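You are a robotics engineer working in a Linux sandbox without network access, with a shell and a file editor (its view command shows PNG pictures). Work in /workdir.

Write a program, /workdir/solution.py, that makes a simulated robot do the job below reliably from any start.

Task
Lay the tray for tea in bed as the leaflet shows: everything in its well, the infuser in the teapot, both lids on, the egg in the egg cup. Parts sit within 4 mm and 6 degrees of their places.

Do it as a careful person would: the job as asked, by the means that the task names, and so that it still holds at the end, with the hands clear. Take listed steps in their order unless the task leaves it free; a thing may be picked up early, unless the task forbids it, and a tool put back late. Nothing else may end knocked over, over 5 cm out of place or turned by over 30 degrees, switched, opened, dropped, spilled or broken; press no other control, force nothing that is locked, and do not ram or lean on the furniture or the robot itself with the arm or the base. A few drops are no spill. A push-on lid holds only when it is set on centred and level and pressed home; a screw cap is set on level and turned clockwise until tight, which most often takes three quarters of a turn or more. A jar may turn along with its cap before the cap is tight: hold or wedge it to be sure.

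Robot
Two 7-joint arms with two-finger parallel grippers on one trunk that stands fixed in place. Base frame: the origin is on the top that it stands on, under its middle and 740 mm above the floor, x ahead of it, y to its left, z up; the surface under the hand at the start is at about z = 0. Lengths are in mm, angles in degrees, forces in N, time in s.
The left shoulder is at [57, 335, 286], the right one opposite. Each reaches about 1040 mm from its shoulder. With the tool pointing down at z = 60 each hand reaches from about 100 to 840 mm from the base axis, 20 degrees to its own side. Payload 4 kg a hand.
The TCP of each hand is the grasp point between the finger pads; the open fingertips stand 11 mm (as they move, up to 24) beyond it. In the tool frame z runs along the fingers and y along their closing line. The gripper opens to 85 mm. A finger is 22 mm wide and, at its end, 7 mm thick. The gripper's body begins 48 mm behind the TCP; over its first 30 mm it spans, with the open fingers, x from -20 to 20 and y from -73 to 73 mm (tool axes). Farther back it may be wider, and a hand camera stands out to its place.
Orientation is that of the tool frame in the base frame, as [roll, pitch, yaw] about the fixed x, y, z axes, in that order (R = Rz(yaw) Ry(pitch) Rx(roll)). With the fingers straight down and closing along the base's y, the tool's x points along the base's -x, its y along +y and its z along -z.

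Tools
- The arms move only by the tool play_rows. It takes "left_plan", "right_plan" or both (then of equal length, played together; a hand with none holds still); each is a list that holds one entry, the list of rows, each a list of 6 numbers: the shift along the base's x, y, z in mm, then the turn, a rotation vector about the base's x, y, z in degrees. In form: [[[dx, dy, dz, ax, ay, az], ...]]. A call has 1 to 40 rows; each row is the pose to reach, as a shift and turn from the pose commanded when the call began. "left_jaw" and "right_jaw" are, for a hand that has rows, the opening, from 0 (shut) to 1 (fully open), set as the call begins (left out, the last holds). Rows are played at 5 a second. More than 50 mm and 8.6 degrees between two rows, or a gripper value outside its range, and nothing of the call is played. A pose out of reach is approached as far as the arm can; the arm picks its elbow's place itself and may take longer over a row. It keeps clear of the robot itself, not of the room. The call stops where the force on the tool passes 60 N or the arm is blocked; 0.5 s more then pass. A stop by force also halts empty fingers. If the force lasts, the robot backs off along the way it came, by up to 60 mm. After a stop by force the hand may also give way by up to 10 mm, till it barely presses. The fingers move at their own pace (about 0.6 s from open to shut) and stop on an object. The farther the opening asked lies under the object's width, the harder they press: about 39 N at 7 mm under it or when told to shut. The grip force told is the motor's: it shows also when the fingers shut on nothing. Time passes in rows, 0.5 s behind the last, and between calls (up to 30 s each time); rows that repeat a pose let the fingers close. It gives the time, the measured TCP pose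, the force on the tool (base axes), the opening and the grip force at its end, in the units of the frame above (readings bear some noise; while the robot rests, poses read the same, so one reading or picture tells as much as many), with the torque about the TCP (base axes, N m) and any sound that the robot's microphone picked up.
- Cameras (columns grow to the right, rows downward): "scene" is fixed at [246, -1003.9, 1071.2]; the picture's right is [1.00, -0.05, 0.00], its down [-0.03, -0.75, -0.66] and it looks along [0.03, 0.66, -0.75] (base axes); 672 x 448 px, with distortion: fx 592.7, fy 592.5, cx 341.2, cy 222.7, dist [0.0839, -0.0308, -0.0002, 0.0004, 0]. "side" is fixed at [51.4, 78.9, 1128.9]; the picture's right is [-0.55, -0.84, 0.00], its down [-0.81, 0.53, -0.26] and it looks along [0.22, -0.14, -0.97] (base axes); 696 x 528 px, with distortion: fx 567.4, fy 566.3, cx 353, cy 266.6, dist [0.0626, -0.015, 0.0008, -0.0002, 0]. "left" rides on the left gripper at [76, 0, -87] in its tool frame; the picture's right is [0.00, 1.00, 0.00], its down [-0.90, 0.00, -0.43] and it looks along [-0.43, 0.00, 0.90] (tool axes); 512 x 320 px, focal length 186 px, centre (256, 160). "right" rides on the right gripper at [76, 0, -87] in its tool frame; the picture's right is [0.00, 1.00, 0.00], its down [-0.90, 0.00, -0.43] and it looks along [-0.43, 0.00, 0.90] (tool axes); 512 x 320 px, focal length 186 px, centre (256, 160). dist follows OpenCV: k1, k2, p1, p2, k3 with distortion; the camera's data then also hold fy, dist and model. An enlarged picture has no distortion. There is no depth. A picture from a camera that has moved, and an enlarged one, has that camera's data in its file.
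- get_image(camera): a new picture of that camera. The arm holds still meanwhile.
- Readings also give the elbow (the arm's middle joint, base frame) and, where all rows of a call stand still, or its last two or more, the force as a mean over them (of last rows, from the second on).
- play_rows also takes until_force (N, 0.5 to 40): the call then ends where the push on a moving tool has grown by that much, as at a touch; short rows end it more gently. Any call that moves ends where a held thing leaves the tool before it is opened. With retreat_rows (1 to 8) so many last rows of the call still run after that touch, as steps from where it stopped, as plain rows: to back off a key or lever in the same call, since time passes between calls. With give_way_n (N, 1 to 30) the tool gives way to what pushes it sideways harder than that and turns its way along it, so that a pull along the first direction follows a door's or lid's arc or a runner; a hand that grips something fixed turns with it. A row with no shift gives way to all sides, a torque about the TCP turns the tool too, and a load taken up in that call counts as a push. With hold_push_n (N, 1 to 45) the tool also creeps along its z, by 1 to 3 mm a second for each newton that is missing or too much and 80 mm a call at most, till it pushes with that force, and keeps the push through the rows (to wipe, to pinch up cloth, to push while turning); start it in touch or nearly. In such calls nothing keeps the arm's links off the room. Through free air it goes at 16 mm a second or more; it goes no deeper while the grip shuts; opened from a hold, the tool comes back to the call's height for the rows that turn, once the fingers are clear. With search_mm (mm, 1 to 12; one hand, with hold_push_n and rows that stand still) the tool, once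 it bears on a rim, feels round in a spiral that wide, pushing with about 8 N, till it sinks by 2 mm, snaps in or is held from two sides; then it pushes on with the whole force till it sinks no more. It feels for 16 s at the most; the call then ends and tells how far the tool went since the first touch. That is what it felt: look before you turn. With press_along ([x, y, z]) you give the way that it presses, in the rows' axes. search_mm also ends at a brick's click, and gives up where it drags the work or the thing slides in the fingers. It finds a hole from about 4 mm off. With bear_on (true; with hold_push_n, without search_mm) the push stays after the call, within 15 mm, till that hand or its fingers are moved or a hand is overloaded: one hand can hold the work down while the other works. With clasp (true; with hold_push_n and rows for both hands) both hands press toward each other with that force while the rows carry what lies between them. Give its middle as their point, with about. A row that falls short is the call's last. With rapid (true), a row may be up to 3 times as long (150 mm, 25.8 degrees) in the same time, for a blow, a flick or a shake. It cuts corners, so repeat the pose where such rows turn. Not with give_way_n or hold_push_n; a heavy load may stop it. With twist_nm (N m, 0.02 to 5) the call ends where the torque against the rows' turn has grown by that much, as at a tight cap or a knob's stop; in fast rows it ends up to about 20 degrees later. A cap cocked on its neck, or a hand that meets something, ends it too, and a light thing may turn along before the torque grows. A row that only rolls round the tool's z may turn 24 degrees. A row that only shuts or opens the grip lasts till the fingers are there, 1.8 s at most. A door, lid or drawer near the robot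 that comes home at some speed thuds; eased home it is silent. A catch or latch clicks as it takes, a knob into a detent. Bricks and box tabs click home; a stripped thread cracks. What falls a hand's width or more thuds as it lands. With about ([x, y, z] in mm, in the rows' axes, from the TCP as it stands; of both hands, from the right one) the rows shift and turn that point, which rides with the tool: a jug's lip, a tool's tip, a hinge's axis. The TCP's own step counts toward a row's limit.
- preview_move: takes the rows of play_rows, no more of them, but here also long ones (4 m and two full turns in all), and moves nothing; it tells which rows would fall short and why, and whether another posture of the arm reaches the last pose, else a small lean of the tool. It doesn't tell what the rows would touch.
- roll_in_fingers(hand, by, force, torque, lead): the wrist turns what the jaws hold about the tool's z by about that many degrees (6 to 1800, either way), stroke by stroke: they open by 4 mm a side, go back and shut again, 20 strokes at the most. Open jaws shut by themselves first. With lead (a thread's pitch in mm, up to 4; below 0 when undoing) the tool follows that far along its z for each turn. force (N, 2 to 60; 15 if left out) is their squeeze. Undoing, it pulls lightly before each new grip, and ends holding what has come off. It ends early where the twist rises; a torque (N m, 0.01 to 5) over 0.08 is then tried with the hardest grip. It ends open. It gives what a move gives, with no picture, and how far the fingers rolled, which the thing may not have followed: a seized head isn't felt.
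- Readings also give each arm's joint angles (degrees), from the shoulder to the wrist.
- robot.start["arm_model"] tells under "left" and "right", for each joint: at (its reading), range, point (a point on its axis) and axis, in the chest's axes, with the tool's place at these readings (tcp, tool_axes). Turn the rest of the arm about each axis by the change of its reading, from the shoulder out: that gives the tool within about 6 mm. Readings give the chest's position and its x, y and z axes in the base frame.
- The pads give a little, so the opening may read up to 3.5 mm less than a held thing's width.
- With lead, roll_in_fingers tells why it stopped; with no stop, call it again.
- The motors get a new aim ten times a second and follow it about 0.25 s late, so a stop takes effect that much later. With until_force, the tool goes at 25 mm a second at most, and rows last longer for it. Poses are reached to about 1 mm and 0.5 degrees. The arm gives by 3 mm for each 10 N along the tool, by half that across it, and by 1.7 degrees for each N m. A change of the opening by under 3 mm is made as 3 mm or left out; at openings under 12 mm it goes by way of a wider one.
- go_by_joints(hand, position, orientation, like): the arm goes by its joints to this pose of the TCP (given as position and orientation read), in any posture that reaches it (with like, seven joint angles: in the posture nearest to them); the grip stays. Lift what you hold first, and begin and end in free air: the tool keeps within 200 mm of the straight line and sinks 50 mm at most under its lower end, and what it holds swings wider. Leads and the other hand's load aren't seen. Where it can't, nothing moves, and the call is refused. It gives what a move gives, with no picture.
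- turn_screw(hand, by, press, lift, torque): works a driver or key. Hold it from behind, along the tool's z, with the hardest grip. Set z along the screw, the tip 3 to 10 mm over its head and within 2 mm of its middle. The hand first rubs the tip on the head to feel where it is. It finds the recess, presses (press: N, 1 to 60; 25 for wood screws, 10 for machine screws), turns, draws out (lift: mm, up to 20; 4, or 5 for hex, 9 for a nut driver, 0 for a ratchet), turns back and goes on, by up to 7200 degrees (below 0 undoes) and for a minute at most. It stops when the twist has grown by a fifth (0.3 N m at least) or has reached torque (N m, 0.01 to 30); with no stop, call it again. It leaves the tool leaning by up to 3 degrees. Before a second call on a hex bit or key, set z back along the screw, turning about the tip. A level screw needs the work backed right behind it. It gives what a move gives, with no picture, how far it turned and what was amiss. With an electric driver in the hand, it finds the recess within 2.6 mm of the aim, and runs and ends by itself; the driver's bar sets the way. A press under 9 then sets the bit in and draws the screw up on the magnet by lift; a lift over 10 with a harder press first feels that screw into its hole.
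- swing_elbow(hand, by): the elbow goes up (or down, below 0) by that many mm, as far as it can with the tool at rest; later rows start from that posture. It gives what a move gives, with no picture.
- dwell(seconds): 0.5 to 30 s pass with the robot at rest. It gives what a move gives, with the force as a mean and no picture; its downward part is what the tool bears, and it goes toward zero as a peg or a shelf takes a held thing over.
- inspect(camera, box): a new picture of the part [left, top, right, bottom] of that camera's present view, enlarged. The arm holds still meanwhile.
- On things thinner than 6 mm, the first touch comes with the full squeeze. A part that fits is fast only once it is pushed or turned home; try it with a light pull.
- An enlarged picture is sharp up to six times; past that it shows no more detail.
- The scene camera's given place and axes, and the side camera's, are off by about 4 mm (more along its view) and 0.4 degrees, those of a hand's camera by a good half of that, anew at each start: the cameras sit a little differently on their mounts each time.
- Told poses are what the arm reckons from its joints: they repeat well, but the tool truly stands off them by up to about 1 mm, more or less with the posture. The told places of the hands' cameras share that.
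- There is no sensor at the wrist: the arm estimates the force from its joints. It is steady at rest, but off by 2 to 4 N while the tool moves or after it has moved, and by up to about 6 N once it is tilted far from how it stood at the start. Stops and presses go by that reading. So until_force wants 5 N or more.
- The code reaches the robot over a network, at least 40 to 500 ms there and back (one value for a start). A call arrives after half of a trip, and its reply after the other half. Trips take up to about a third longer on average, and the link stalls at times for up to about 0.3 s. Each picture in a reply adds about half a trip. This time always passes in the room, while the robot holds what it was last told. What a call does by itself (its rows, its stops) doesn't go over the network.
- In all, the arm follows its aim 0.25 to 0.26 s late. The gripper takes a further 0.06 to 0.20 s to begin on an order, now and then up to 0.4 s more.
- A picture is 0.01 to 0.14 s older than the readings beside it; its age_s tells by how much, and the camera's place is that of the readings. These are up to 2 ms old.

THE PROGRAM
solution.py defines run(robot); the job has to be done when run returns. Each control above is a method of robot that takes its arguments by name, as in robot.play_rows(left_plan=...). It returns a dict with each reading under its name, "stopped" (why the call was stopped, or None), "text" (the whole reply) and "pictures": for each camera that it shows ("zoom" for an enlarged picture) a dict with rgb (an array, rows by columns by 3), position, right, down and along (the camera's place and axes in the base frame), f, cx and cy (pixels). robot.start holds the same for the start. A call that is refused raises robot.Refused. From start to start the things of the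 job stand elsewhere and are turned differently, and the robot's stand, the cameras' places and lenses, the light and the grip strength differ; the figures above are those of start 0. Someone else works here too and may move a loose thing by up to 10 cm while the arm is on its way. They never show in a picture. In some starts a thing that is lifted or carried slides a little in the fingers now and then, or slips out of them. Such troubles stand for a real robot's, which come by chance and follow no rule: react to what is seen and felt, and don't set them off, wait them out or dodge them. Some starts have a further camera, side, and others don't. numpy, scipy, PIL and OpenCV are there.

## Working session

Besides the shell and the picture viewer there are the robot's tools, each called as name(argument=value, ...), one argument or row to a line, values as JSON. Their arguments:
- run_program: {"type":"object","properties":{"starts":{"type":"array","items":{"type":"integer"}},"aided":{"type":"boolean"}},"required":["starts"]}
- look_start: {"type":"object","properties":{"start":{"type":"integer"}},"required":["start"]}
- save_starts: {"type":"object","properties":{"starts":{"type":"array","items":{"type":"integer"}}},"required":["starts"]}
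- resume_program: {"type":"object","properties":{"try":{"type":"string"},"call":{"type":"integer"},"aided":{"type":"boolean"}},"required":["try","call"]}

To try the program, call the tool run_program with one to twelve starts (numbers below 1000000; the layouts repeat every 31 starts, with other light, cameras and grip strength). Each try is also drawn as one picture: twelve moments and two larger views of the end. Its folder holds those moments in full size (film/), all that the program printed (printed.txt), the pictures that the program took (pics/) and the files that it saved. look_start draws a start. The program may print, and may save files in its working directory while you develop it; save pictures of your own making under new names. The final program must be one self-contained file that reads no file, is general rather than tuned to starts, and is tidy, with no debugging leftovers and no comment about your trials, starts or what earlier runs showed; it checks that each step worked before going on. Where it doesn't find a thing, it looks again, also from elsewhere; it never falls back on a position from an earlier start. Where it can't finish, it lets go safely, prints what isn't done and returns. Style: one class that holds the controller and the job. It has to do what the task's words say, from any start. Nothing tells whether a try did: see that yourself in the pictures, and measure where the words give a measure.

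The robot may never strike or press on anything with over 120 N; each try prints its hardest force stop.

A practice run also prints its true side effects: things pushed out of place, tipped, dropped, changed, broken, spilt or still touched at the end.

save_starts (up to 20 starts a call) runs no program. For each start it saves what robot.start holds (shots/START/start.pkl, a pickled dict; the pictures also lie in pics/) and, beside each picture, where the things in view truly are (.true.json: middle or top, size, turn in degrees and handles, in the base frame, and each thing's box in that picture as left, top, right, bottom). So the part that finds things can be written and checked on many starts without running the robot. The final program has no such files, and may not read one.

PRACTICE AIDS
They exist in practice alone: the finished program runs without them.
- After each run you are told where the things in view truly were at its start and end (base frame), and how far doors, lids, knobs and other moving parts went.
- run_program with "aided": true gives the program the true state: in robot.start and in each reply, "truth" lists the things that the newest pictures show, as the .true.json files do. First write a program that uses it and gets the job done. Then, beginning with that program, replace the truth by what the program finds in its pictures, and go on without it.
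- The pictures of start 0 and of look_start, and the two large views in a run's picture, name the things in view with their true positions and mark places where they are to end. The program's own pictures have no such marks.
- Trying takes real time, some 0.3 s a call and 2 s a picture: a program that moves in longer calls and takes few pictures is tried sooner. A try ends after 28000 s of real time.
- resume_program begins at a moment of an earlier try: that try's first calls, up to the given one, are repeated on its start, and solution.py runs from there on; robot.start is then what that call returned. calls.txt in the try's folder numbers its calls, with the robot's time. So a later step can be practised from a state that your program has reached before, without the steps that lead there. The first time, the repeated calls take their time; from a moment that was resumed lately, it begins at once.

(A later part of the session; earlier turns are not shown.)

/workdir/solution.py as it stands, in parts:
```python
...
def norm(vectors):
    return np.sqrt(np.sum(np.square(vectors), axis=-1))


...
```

run_program(
  starts=[3011,3012,3013,3014,3015,3016,3017,3018,3019,3020],
)

```text
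start 3011: the program ran to its end; ended at 508 s after 295 calls; force stops 0; side effects: none; picture: runs/038_start3011/film.png
truly, at the start (base frame, mm): bamboo bed tray middle [346.0, -11.0, 18.0], turned -90.0 degrees; small green teapot middle [386.0, -287.0, 54.0], turned 9.0 degrees; yellow cup middle [390.0, 300.0, 42.0], turned 180.0 degrees; white milk jug middle [612.0, -391.0, 34.0], turned -156.0 degrees; white sugar pot middle [374.0, -512.0, 25.0], turned -178.0 degrees; blue egg cup middle [318.0, 230.0, 31.0], turned 180.0 degrees; red sand timer middle [299.0, 310.0, 47.0], turned -112.0 degrees; steel infuser middle [123.0, -128.0, 28.0], turned 159.0 degrees; green teapot lid middle [245.0, -455.0, 21.0], turned -31.0 degrees; white sugar lid middle [238.0, 235.0, 24.0], turned 180.0 degrees; boiled egg middle [292.0, 463.0, 19.0], turned -99.0 degrees; tea tray leaflet middle [602.0, -23.0, 133.0], turned -90.0 degrees; white egg board middle [318.0, 290.0, 10.0], turned -90.0 degrees; white china board middle [342.0, -328.0, 4.0], turned 9.0 degrees; succulent middle [670.0, 515.0, 53.0], turned -160.0 degrees
truly, at the end (base frame, mm): bamboo bed tray middle [346.0, -11.0, 18.0], turned -90.0 degrees; small green teapot middle [393.0, 50.0, 52.0], turned -90.0 degrees; yellow cup middle [309.0, -100.0, 40.0], turned -90.0 degrees; white milk jug middle [421.0, -80.0, 40.0], turned -90.0 degrees; white sugar pot middle [408.0, -147.0, 31.0], turned -90.0 degrees; blue egg cup middle [281.0, 19.0, 29.0], turned 151.0 degrees; red sand timer middle [281.0, 103.0, 45.0], turned 150.0 degrees; steel infuser middle [391.0, 51.0, 74.0], turned -155.0 degrees; green teapot lid middle [392.0, 50.0, 110.0], turned 88.0 degrees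; white sugar lid middle [408.0, -147.0, 65.0], turned 150.0 degrees; boiled egg middle [281.0, 19.0, 53.0], turned -39.0 degrees; white egg board middle [318.0, 290.0, 10.0], turned -90.0 degrees; white china board middle [342.0, -328.0, 4.0], turned 9.0 degrees
lay(timer): it stands otherwise than planned
The tray is laid.

start 3012: the program ran to its end; ended at 602 s after 326 calls; force stops 0; side effects: none; picture: runs/038_start3012/film.png
truly, at the start (base frame, mm): bamboo bed tray middle [331.0, -58.0, 18.0], turned -89.0 degrees; small green teapot middle [389.0, -332.0, 54.0], turned 15.0 degrees; yellow cup middle [390.0, 250.0, 42.0], turned 180.0 degrees; white milk jug middle [626.0, -387.0, 34.0], turned -86.0 degrees; white sugar pot middle [345.0, -530.0, 25.0], turned -49.0 degrees; blue egg cup middle [364.0, 401.0, 23.0], turned -2.0 degrees; red sand timer middle [288.0, 245.0, 47.0], turned 180.0 degrees; steel infuser middle [555.0, -473.0, 28.0], turned -163.0 degrees; green teapot lid middle [242.0, -492.0, 24.0], turned -118.0 degrees; white sugar lid middle [264.0, 418.0, 16.0], turned -47.0 degrees; boiled egg middle [152.0, 345.0, 27.0], turned -111.0 degrees; tea tray leaflet middle [576.0, -28.0, 133.0], turned -89.0 degrees; white china board middle [349.0, -377.0, 4.0], turned 15.0 degrees; white egg board middle [318.0, 240.0, 10.0], turned -90.0 degrees
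truly, at the end (base frame, mm): bamboo bed tray middle [331.0, -58.0, 18.0], turned -89.0 degrees; small green teapot middle [376.0, 5.0, 52.0], turned -89.0 degrees; yellow cup middle [296.0, -147.0, 40.0], turned -89.0 degrees; white milk jug middle [408.0, -125.0, 40.0], turned -88.0 degrees; white sugar pot middle [396.0, -191.0, 31.0], turned -89.0 degrees; blue egg cup middle [264.0, -31.0, 29.0], turned -75.0 degrees; red sand timer middle [264.0, 57.0, 45.0], turned 151.0 degrees; steel infuser middle [375.0, 5.0, 74.0], turned -106.0 degrees; green teapot lid middle [376.0, 5.0, 110.0], turned -27.0 degrees; white sugar lid middle [396.0, -192.0, 65.0], turned -121.0 degrees; boiled egg middle [264.0, -30.0, 53.0], turned 178.0 degrees; white egg board middle [318.0, 240.0, 10.0], turned -90.0 degrees; white china board middle [349.0, -377.0, 4.0], turned 15.0 degrees
The tray is laid.

start 3013: the program ran to its end; ended at 628 s after 318 calls; force stops 0; side effects: none; picture: runs/038_start3013/film.png
truly, at the start (base frame, mm): bamboo bed tray middle [313.0, -15.0, 18.0], turned -90.0 degrees; small green teapot middle [384.0, -274.0, 54.0], turned 10.0 degrees; yellow cup middle [390.0, 335.0, 42.0], turned 113.0 degrees; white milk jug middle [478.0, -393.0, 42.0], turned 145.0 degrees; white sugar pot middle [140.0, -156.0, 25.0], turned 82.0 degrees; blue egg cup middle [318.0, 230.0, 31.0], turned 180.0 degrees; red sand timer middle [288.0, 295.0, 47.0], turned 180.0 degrees; steel infuser middle [158.0, -250.0, 33.0], turned 12.0 degrees; green teapot lid middle [331.0, -518.0, 16.0], turned -135.0 degrees; white sugar lid middle [217.0, 291.0, 24.0], turned 86.0 degrees; boiled egg middle [253.0, 434.0, 21.0], turned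 -168.0 degrees; tea tray leaflet middle [595.0, -15.0, 133.0], turned -90.0 degrees; white egg board middle [318.0, 290.0, 10.0], turned -90.0 degrees; white china board middle [341.0, -316.0, 4.0], turned 10.0 degrees
truly, at the end (base frame, mm): bamboo bed tray middle [313.0, -15.0, 18.0], turned -90.0 degrees; small green teapot middle [360.0, 48.0, 52.0], turned -89.0 degrees; yellow cup middle [276.0, -104.0, 40.0], turned -90.0 degrees; white milk jug middle [389.0, -83.0, 40.0], turned -90.0 degrees; white sugar pot middle [375.0, -149.0, 31.0], turned -89.0 degrees; blue egg cup middle [246.0, 15.0, 29.0], turned 151.0 degrees; red sand timer middle [248.0, 99.0, 45.0], turned 150.0 degrees; steel infuser middle [362.0, 46.0, 74.0], turned 85.0 degrees; green teapot lid middle [361.0, 46.0, 110.0], turned -45.0 degrees; white sugar lid middle [376.0, -150.0, 65.0], turned 55.0 degrees; boiled egg middle [248.0, 14.0, 53.0], turned 151.0 degrees; white egg board middle [318.0, 290.0, 10.0], turned -90.0 degrees; white china board middle [341.0, -316.0, 4.0], turned 10.0 degrees
The tray is laid.

start 3014: the program ran to its end; ended at 615 s after 292 calls; force stops 0; side effects: none; picture: runs/038_start3014/film.png
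truly, at the start (base frame, mm): bamboo bed tray middle [313.0, -115.0, 18.0], turned -90.0 degrees; small green teapot middle [388.0, -377.0, 54.0], turned 12.0 degrees; yellow cup middle [397.0, 184.0, 42.0], turned 179.0 degrees; white milk jug middle [522.0, -583.0, 34.0], turned 159.0 degrees; white sugar pot middle [346.0, -579.0, 25.0], turned 143.0 degrees; blue egg cup middle [530.0, 214.0, 23.0], turned -34.0 degrees; red sand timer middle [297.0, 222.0, 47.0], turned 10.0 degrees; steel infuser middle [205.0, -373.0, 36.0], turned -162.0 degrees; green teapot lid middle [211.0, -520.0, 24.0], turned -137.0 degrees; white sugar lid middle [395.0, 334.0, 16.0], turned 178.0 degrees; boiled egg middle [126.0, 157.0, 27.0], turned 40.0 degrees; tea tray leaflet middle [584.0, -75.0, 133.0], turned -85.0 degrees; white china board middle [347.0, -420.0, 4.0], turned 12.0 degrees; enamel mug middle [595.0, -802.0, 145.0], turned 180.0 degrees; white egg board middle [318.0, 190.0, 10.0], turned -90.0 degrees
truly, at the end (base frame, mm): bamboo bed tray middle [313.0, -115.0, 18.0], turned -90.0 degrees; small green teapot middle [360.0, -52.0, 52.0], turned -90.0 degrees; yellow cup middle [276.0, -203.0, 40.0], turned -90.0 degrees; white milk jug middle [388.0, -183.0, 40.0], turned -90.0 degrees; white sugar pot middle [376.0, -250.0, 31.0], turned -90.0 degrees; blue egg cup middle [247.0, -84.0, 29.0], turned -125.0 degrees; red sand timer middle [247.0, 0.0, 45.0], turned 28.0 degrees; steel infuser middle [361.0, -50.0, 74.0], turned -83.0 degrees; green teapot lid middle [360.0, -51.0, 110.0], turned -31.0 degrees; white sugar lid middle [376.0, -250.0, 65.0], turned 116.0 degrees; boiled egg middle [248.0, -84.0, 53.0], turned 8.0 degrees; white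 china board middle [347.0, -420.0, 4.0], turned 12.0 degrees; white egg board middle [318.0, 190.0, 10.0], turned -90.0 degrees
lay(sugar lid): the sugar lid isn't where it was
The tray is laid.

start 3015: the program ran to its end; ended at 604 s after 353 calls; force stops 0; side effects: none; picture: runs/038_start3015/film.png
truly, at the start (base frame, mm): bamboo bed tray middle [287.0, -161.0, 18.0], turned -90.0 degrees; small green teapot middle [338.0, -427.0, 54.0], turned 12.0 degrees; yellow cup middle [340.0, 150.0, 42.0], turned 180.0 degrees; white milk jug middle [421.0, -507.0, 42.0], turned -78.0 degrees; white sugar pot middle [453.0, -624.0, 25.0], turned 110.0 degrees; blue egg cup middle [313.0, 292.0, 23.0], turned 130.0 degrees; red sand timer middle [238.0, 145.0, 47.0], turned 180.0 degrees; steel infuser middle [312.0, -561.0, 36.0], turned 11.0 degrees; green teapot lid middle [1.0, -580.0, 16.0], turned 141.0 degrees; white sugar lid middle [188.0, 85.0, 24.0], turned 180.0 degrees; boiled egg middle [177.0, 292.0, 27.0], turned -15.0 degrees; tea tray leaflet middle [541.0, -124.0, 133.0], turned -94.0 degrees; white china board middle [297.0, -470.0, 4.0], turned 12.0 degrees
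truly, at the end (base frame, mm): bamboo bed tray middle [287.0, -161.0, 18.0], turned -90.0 degrees; small green teapot middle [334.0, -98.0, 52.0], turned -90.0 degrees; yellow cup middle [249.0, -249.0, 40.0], turned -90.0 degrees; white milk jug middle [362.0, -229.0, 40.0], turned -90.0 degrees; white sugar pot middle [349.0, -297.0, 31.0], turned -91.0 degrees; blue egg cup middle [221.0, -131.0, 29.0], turned 84.0 degrees; red sand timer middle [221.0, -46.0, 45.0], turned 151.0 degrees; steel infuser middle [334.0, -98.0, 74.0], turned 83.0 degrees; green teapot lid middle [335.0, -98.0, 110.0], turned -72.0 degrees; white sugar lid middle [349.0, -297.0, 65.0], turned 120.0 degrees; boiled egg middle [220.0, -131.0, 53.0], turned -74.0 degrees; white china board middle [297.0, -470.0, 4.0], turned 12.0 degrees; white egg board middle [268.0, 140.0, 10.0], turned -90.0 degrees
lay(teapot lid): the teapot lid isn't where it was
lay(egg cup): the fingers didn't get round it
The tray is laid.

start 3016: the program ran to its end; ended at 589 s after 288 calls; force stops 0; side effects: none; picture: runs/038_start3016/film.png
truly, at the start (base frame, mm): bamboo bed tray middle [313.0, -15.0, 18.0], turned -90.0 degrees; small green teapot middle [394.0, -289.0, 54.0], turned 8.0 degrees; yellow cup middle [399.0, 321.0, 42.0], turned -179.0 degrees; white milk jug middle [626.0, -383.0, 34.0], turned -98.0 degrees; white sugar pot middle [379.0, -500.0, 25.0], turned 64.0 degrees; blue egg cup middle [306.0, 407.0, 31.0], turned -12.0 degrees; red sand timer middle [297.0, 314.0, 47.0], turned -179.0 degrees; steel infuser middle [127.0, -105.0, 28.0], turned 27.0 degrees; green teapot lid middle [212.0, -428.0, 24.0], turned 142.0 degrees; white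 sugar lid middle [442.0, 425.0, 21.0], turned 90.0 degrees; boiled egg middle [158.0, 401.0, 27.0], turned -102.0 degrees; tea tray leaflet middle [598.0, 14.0, 133.0], turned -97.0 degrees; white egg board middle [327.0, 310.0, 10.0], turned -89.0 degrees; white china board middle [350.0, -330.0, 4.0], turned 8.0 degrees; succulent middle [670.0, 515.0, 53.0], turned -160.0 degrees
truly, at the end (base frame, mm): bamboo bed tray middle [313.0, -15.0, 18.0], turned -90.0 degrees; small green teapot middle [359.0, 48.0, 52.0], turned -89.0 degrees; yellow cup middle [275.0, -103.0, 40.0], turned -90.0 degrees; white milk jug middle [388.0, -84.0, 40.0], turned -90.0 degrees; white sugar pot middle [375.0, -150.0, 31.0], turned -91.0 degrees; blue egg cup middle [247.0, 15.0, 29.0], turned -72.0 degrees; red sand timer middle [248.0, 99.0, 45.0], turned 150.0 degrees; steel infuser middle [359.0, 47.0, 74.0], turned 72.0 degrees; green teapot lid middle [359.0, 46.0, 110.0], turned -128.0 degrees; white sugar lid middle [375.0, -150.0, 65.0], turned -30.0 degrees; boiled egg middle [246.0, 15.0, 53.0], turned 175.0 degrees; white egg board middle [327.0, 310.0, 10.0], turned -89.0 degrees; white china board middle [350.0, -330.0, 4.0], turned 8.0 degrees
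The tray is laid.

start 3017: the program ran to its end; ended at 513 s after 316 calls; force stops 0; side effects: none; picture: runs/038_start3017/film.png
truly, at the start (base frame, mm): bamboo bed tray middle [313.0, 35.0, 18.0], turned -90.0 degrees; small green teapot middle [389.0, -227.0, 54.0], turned 12.0 degrees; yellow cup middle [417.0, 385.0, 42.0], turned -58.0 degrees; white milk jug middle [605.0, -328.0, 34.0], turned -159.0 degrees; white sugar pot middle [388.0, -353.0, 33.0], turned 172.0 degrees; blue egg cup middle [434.0, 274.0, 31.0], turned -9.0 degrees; red sand timer middle [296.0, 296.0, 47.0], turned -80.0 degrees; steel infuser middle [164.0, -220.0, 33.0], turned 70.0 degrees; green teapot lid middle [184.0, -447.0, 16.0], turned 92.0 degrees; white sugar lid middle [196.0, 326.0, 24.0], turned -56.0 degrees; boiled egg middle [307.0, 419.0, 35.0], turned 4.0 degrees; tea tray leaflet middle [606.0, 10.0, 133.0], turned -88.0 degrees; white china board middle [347.0, -270.0, 4.0], turned 12.0 degrees; white egg board middle [318.0, 340.0, 10.0], turned -90.0 degrees; succulent middle [670.0, 565.0, 53.0], turned -160.0 degrees
truly, at the end (base frame, mm): bamboo bed tray middle [313.0, 35.0, 18.0], turned -90.0 degrees; small green teapot middle [359.0, 97.0, 52.0], turned -90.0 degrees; yellow cup middle [276.0, -52.0, 40.0], turned -90.0 degrees; white milk jug middle [388.0, -33.0, 40.0], turned -90.0 degrees; white sugar pot middle [376.0, -100.0, 31.0], turned -90.0 degrees; blue egg cup middle [248.0, 66.0, 29.0], turned -53.0 degrees; red sand timer middle [247.0, 149.0, 45.0], turned -89.0 degrees; steel infuser middle [358.0, 97.0, 74.0], turned 131.0 degrees; green teapot lid middle [358.0, 97.0, 110.0], turned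 -178.0 degrees; white sugar lid middle [375.0, -100.0, 65.0], turned -128.0 degrees; boiled egg middle [248.0, 65.0, 53.0], turned -77.0 degrees; white egg board middle [318.0, 340.0, 10.0], turned -90.0 degrees
lay(teapot): the right arm was stopped: stopped in row 4 (right hand): the held thing left the tool; the commanded pose is now the measured one
The tray is laid.

start 3018: the program ran to its end; ended at 801 s after 448 calls; force stops 0; side effects: none; picture: runs/038_start3018/film.png
truly, at the start (base frame, mm): bamboo bed tray middle [313.0, -65.0, 18.0], turned -90.0 degrees; small green teapot middle [389.0, -326.0, 54.0], turned 12.0 degrees; yellow cup middle [390.0, 250.0, 42.0], turned 180.0 degrees; white milk jug middle [604.0, -369.0, 34.0], turned -64.0 degrees; white sugar pot middle [187.0, -315.0, 33.0], turned -118.0 degrees; blue egg cup middle [199.0, 221.0, 31.0], turned -157.0 degrees; red sand timer middle [302.0, 252.0, 47.0], turned 62.0 degrees; steel infuser middle [127.0, -156.0, 28.0], turned 7.0 degrees; green teapot lid middle [412.0, -497.0, 16.0], turned -89.0 degrees; white sugar lid middle [257.0, 407.0, 16.0], turned 176.0 degrees; boiled egg middle [407.0, 399.0, 19.0], turned 147.0 degrees; tea tray leaflet middle [602.0, -90.0, 133.0], turned -89.0 degrees; white egg board middle [318.0, 240.0, 10.0], turned -90.0 degrees; white china board middle [347.0, -370.0, 4.0], turned 12.0 degrees
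truly, at the end (base frame, mm): bamboo bed tray middle [313.0, -65.0, 18.0], turned -90.0 degrees; small green teapot middle [360.0, -3.0, 52.0], turned -90.0 degrees; yellow cup middle [276.0, -153.0, 40.0], turned -90.0 degrees; white milk jug middle [387.0, -133.0, 40.0], turned -90.0 degrees; white sugar pot middle [375.0, -200.0, 31.0], turned -90.0 degrees; blue egg cup middle [245.0, -35.0, 29.0], turned -173.0 degrees; red sand timer middle [247.0, 49.0, 45.0], turned 31.0 degrees; steel infuser middle [360.0, -5.0, 74.0], turned 38.0 degrees; green teapot lid middle [359.0, -4.0, 110.0], turned -14.0 degrees; white sugar lid middle [375.0, -201.0, 65.0], turned 101.0 degrees; boiled egg middle [247.0, -36.0, 53.0], turned -103.0 degrees; white egg board middle [318.0, 240.0, 10.0], turned -90.0 degrees; white china board middle [347.0, -370.0, 4.0], turned 12.0 degrees
lay(sugar pot): the right arm was stopped: stopped in row 5 (right hand): the held thing left the tool; the commanded pose is now the measured one
lay(sugar pot): the left arm was stopped: stopped in row 7 (left hand): the held thing left the tool; the commanded pose is now the measured one
lay(egg): the egg isn't where it was
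The tray is laid.

start 3019: the program ran to its end; ended at 456 s after 285 calls; force stops 0; side effects: none; picture: runs/038_start3019/film.png
truly, at the start (base frame, mm): bamboo bed tray middle [313.0, -115.0, 18.0], turned -90.0 degrees; small green teapot middle [399.0, -401.0, 54.0], turned 14.0 degrees; yellow cup middle [390.0, 200.0, 42.0], turned 180.0 degrees; white milk jug middle [598.0, -511.0, 34.0], turned 0.0 degrees; white sugar pot middle [395.0, -563.0, 29.0], turned 40.0 degrees; blue egg cup middle [296.0, 284.0, 31.0], turned -175.0 degrees; red sand timer middle [288.0, 195.0, 47.0], turned 180.0 degrees; steel infuser middle [140.0, -239.0, 28.0], turned 91.0 degrees; green teapot lid middle [237.0, -561.0, 24.0], turned 99.0 degrees; white sugar lid middle [71.0, 214.0, 16.0], turned 8.0 degrees; boiled egg middle [393.0, 310.0, 27.0], turned -68.0 degrees; tea tray leaflet middle [601.0, -107.0, 133.0], turned -92.0 degrees; white china board middle [358.0, -446.0, 4.0], turned 14.0 degrees; enamel mug middle [595.0, -802.0, 145.0], turned 180.0 degrees; white egg board middle [318.0, 190.0, 10.0], turned -90.0 degrees; lid middle [595.0, -902.0, 188.0], turned 180.0 degrees
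truly, at the end (base frame, mm): bamboo bed tray middle [313.0, -115.0, 18.0], turned -90.0 degrees; small green teapot middle [360.0, -53.0, 52.0], turned -90.0 degrees; yellow cup middle [276.0, -203.0, 40.0], turned -90.0 degrees; white milk jug middle [388.0, -182.0, 40.0], turned -89.0 degrees; white sugar pot middle [375.0, -250.0, 31.0], turned -91.0 degrees; blue egg cup middle [247.0, -85.0, 29.0], turned 155.0 degrees; red sand timer middle [248.0, -1.0, 45.0], turned 151.0 degrees; steel infuser middle [359.0, -55.0, 73.0], turned 105.0 degrees; green teapot lid middle [360.0, -54.0, 109.0], turned -156.0 degrees; white sugar lid middle [375.0, -251.0, 65.0], turned -52.0 degrees; boiled egg middle [247.0, -85.0, 53.0], turned -126.0 degrees; white china board middle [358.0, -446.0, 4.0], turned 14.0 degrees; white egg board middle [318.0, 190.0, 10.0], turned -90.0 degrees
The tray is laid.

start 3020: the program ran to its end; ended at 570 s after 347 calls; force stops 0; side effects: none; picture: runs/038_start3020/film.png
truly, at the start (base frame, mm): bamboo bed tray middle [313.0, -115.0, 18.0], turned -90.0 degrees; small green teapot middle [389.0, -391.0, 54.0], turned 8.0 degrees; yellow cup middle [390.0, 200.0, 42.0], turned 180.0 degrees; white milk jug middle [515.0, -529.0, 34.0], turned -5.0 degrees; white sugar pot middle [156.0, -407.0, 29.0], turned -169.0 degrees; blue egg cup middle [318.0, 130.0, 31.0], turned 180.0 degrees; red sand timer middle [296.0, 225.0, 47.0], turned 178.0 degrees; steel infuser middle [137.0, -603.0, 28.0], turned -96.0 degrees; green teapot lid middle [243.0, -496.0, 24.0], turned -172.0 degrees; white sugar lid middle [98.0, 160.0, 16.0], turned -67.0 degrees; boiled egg middle [351.0, 347.0,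 19.0], turned 6.0 degrees; white china board middle [345.0, -432.0, 4.0], turned 8.0 degrees; tea tray leaflet middle [585.0, -74.0, 133.0], turned -87.0 degrees; white egg board middle [318.0, 190.0, 10.0], turned -90.0 degrees
truly, at the end (base frame, mm): bamboo bed tray middle [313.0, -115.0, 18.0], turned -90.0 degrees; small green teapot middle [360.0, -52.0, 52.0], turned -89.0 degrees; yellow cup middle [275.0, -204.0, 40.0], turned -90.0 degrees; white milk jug middle [388.0, -182.0, 40.0], turned -89.0 degrees; white sugar pot middle [375.0, -251.0, 31.0], turned -91.0 degrees; blue egg cup middle [245.0, -86.0, 29.0], turned 164.0 degrees; red sand timer middle [247.0, -1.0, 45.0], turned 150.0 degrees; steel infuser middle [360.0, -54.0, 74.0], turned 23.0 degrees; green teapot lid middle [359.0, -54.0, 110.0], turned -82.0 degrees; white sugar lid middle [375.0, -250.0, 65.0], turned -142.0 degrees; boiled egg middle [247.0, -86.0, 53.0], turned 21.0 degrees; white china board middle [345.0, -432.0, 4.0], turned 8.0 degrees; white egg board middle [318.0, 190.0, 10.0], turned -90.0 degrees
The tray is laid.
```

```bash
cd /workdir && python - <<'E'
import numpy as np
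W={'teapot':(-62,46,52),'cup':(88,-37.5,40),'jug':(68,75,40),'sugar':(135,62,31),'eggcup':(-30,-66,29),'timer':(-115,-66,45),'infuser':(-62,46,73.5),'tlid':(-62,46,109.5),'slid':(135,62,64.5),'egg':(-30,-66,54)}
D={3011:((346,-11,-90),[(393,50,52,-90),(309,-100,40,-90),(421,-80,40,-90),(408,-147,31,-90),(281,19,29),(281,103,45,150),(391,51,74),(392,50,110),(408,-147,65),(281,19,53)]),
3012:((331,-58,-89),[(376,5,52,-89),(296,-147,40,-89),(408,-125,40,-88),(396,-191,31,-89),(264,-31,29),(264,57,45,151),(375,5,74),(376,5,110),(396,-192,65),(264,-30,53)]),
3013:((313,-15,-90),[(360,48,52,-89),(276,-104,40,-90),(389,-83,40,-90),(375,-149,31,-89),(246,15,29),(248,99,45,150),(362,46,74),(361,46,110),(376,-150,65),(248,14,53)]),
3014:((313,-115,-90),[(360,-52,52,-90),(276,-203,40,-90),(388,-183,40,-90),(376,-250,31,-90),(247,-84,29),(247,0,45,28),(361,-50,74),(360,-51,110),(376,-250,65),(248,-84,53)]),
3015:((287,-161,-90),[(334,-98,52,-90),(249,-249,40,-90),(362,-229,40,-90),(349,-297,31,-91),(221,-131,29),(221,-46,45,151),(334,-98,74),(335,-98,110),(349,-297,65),(220,-131,53)]),
3016:((313,-15,-90),[(359,48,52,-89),(275,-103,40,-90),(388,-84,40,-90),(375,-150,31,-91),(247,15,29),(248,99,45,150),(359,47,74),(359,46,110),(375,-150,65),(246,15,53)]),
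3017:((313,35,-90),[(359,97,52,-90),(276,-52,40,-90),(388,-33,40,-90),(376,-100,31,-90),(248,66,29),(247,149,45,-89),(358,97,74),(358,97,110),(375,-100,65),(248,65,53)]),
3018:((313,-65,-90),[(360,-3,52,-90),(276,-153,40,-90),(387,-133,40,-90),(375,-200,31,-90),(245,-35,29),(247,49,45,31),(360,-5,74),(359,-4,110),(375,-201,65),(247,-36,53)]),
3019:((313,-115,-90),[(360,-53,52,-90),(276,-203,40,-90),(388,-182,40,-89),(375,-250,31,-91),(247,-85,29),(248,-1,45,151),(359,-55,73),(360,-54,109),(375,-251,65),(247,-85,53)]),
3020:((313,-115,-90),[(360,-52,52,-89),(275,-204,40,-90),(388,-182,40,-89),(375,-251,31,-91),(245,-86,29),(247,-1,45,150),(360,-54,74),(359,-54,110),(375,-250,65),(247,-86,53)])}
for s,((x,y,a),P) in D.items():
    c,n=np.cos(np.radians(a)),np.sin(np.radians(a)); e=[];t=[]
    for (k,w),p in zip(W.items(),P):
        e.append((round(float(np.linalg.norm(np.array([x+c*w[0]-n*w[1],y+n*w[0]+c*w[1],w[2]])-p[:3])),1),k))
        if len(p)>3: per=120 if k=='timer' else 360; t.append(abs((p[3]-a+per/2)%per-per/2))
    print(s,max(e),max(t))
E
cmp solution.py runs/038_start3020/solution.py && echo same
```

```text
3011 (1.4, 'timer') 0.0
3012 (1.9, 'eggcup') 1.0
3013 (3.2, 'infuser') 1.0
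3014 (3.6, 'infuser') 2.0
3015 (2.3, 'tlid') 1.0
3016 (1.4, 'timer') 1.0
3017 (1.4, 'eggcup') 1.0
3018 (2.3, 'infuser') 1.0
3019 (2.1, 'infuser') 1.0
3020 (2.2, 'eggcup') 1.0
same
```

View /workdir/runs/038_start3018/film.png

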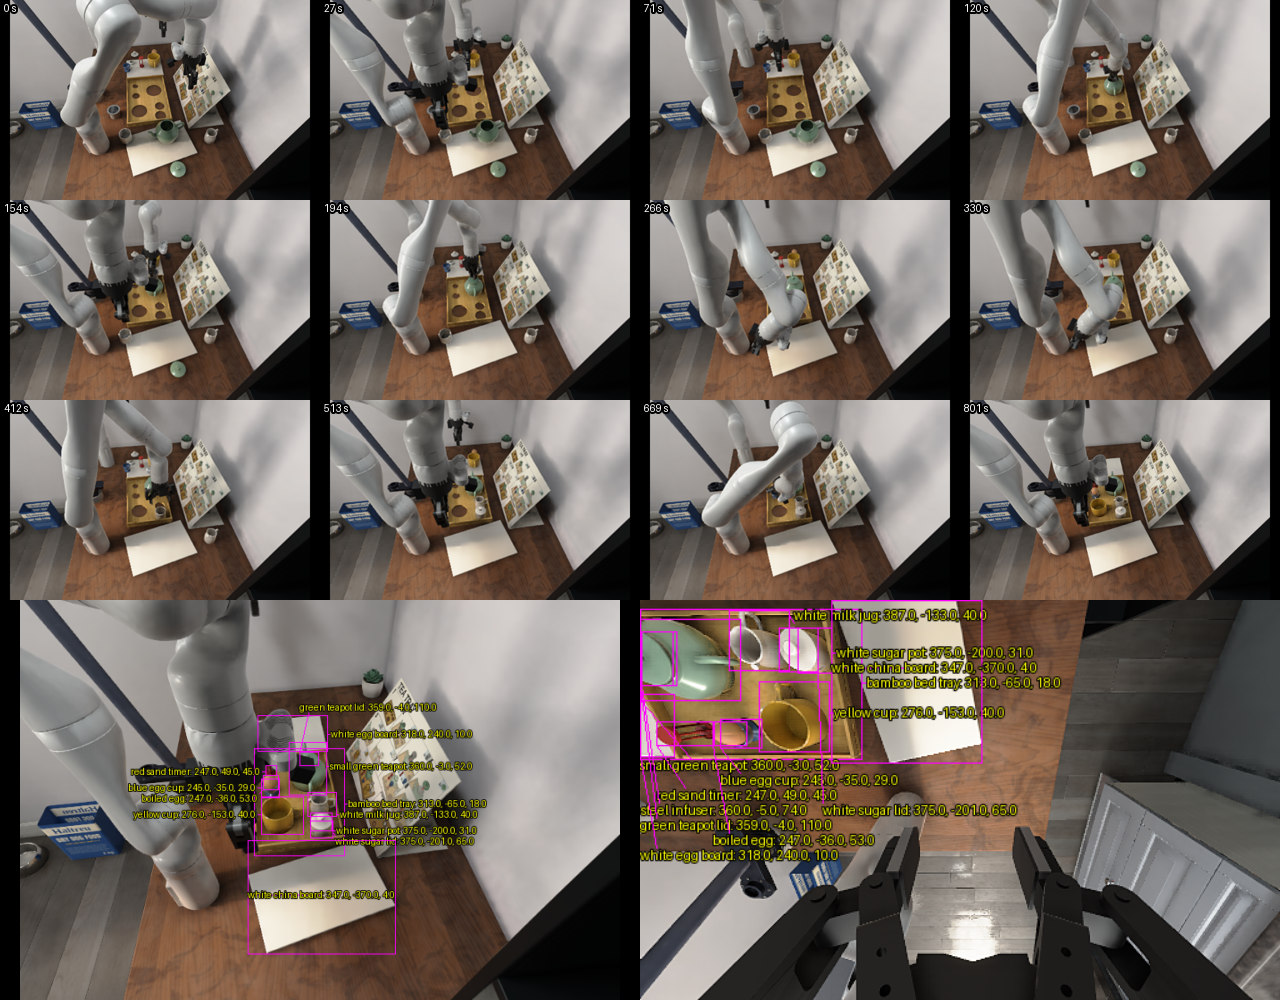

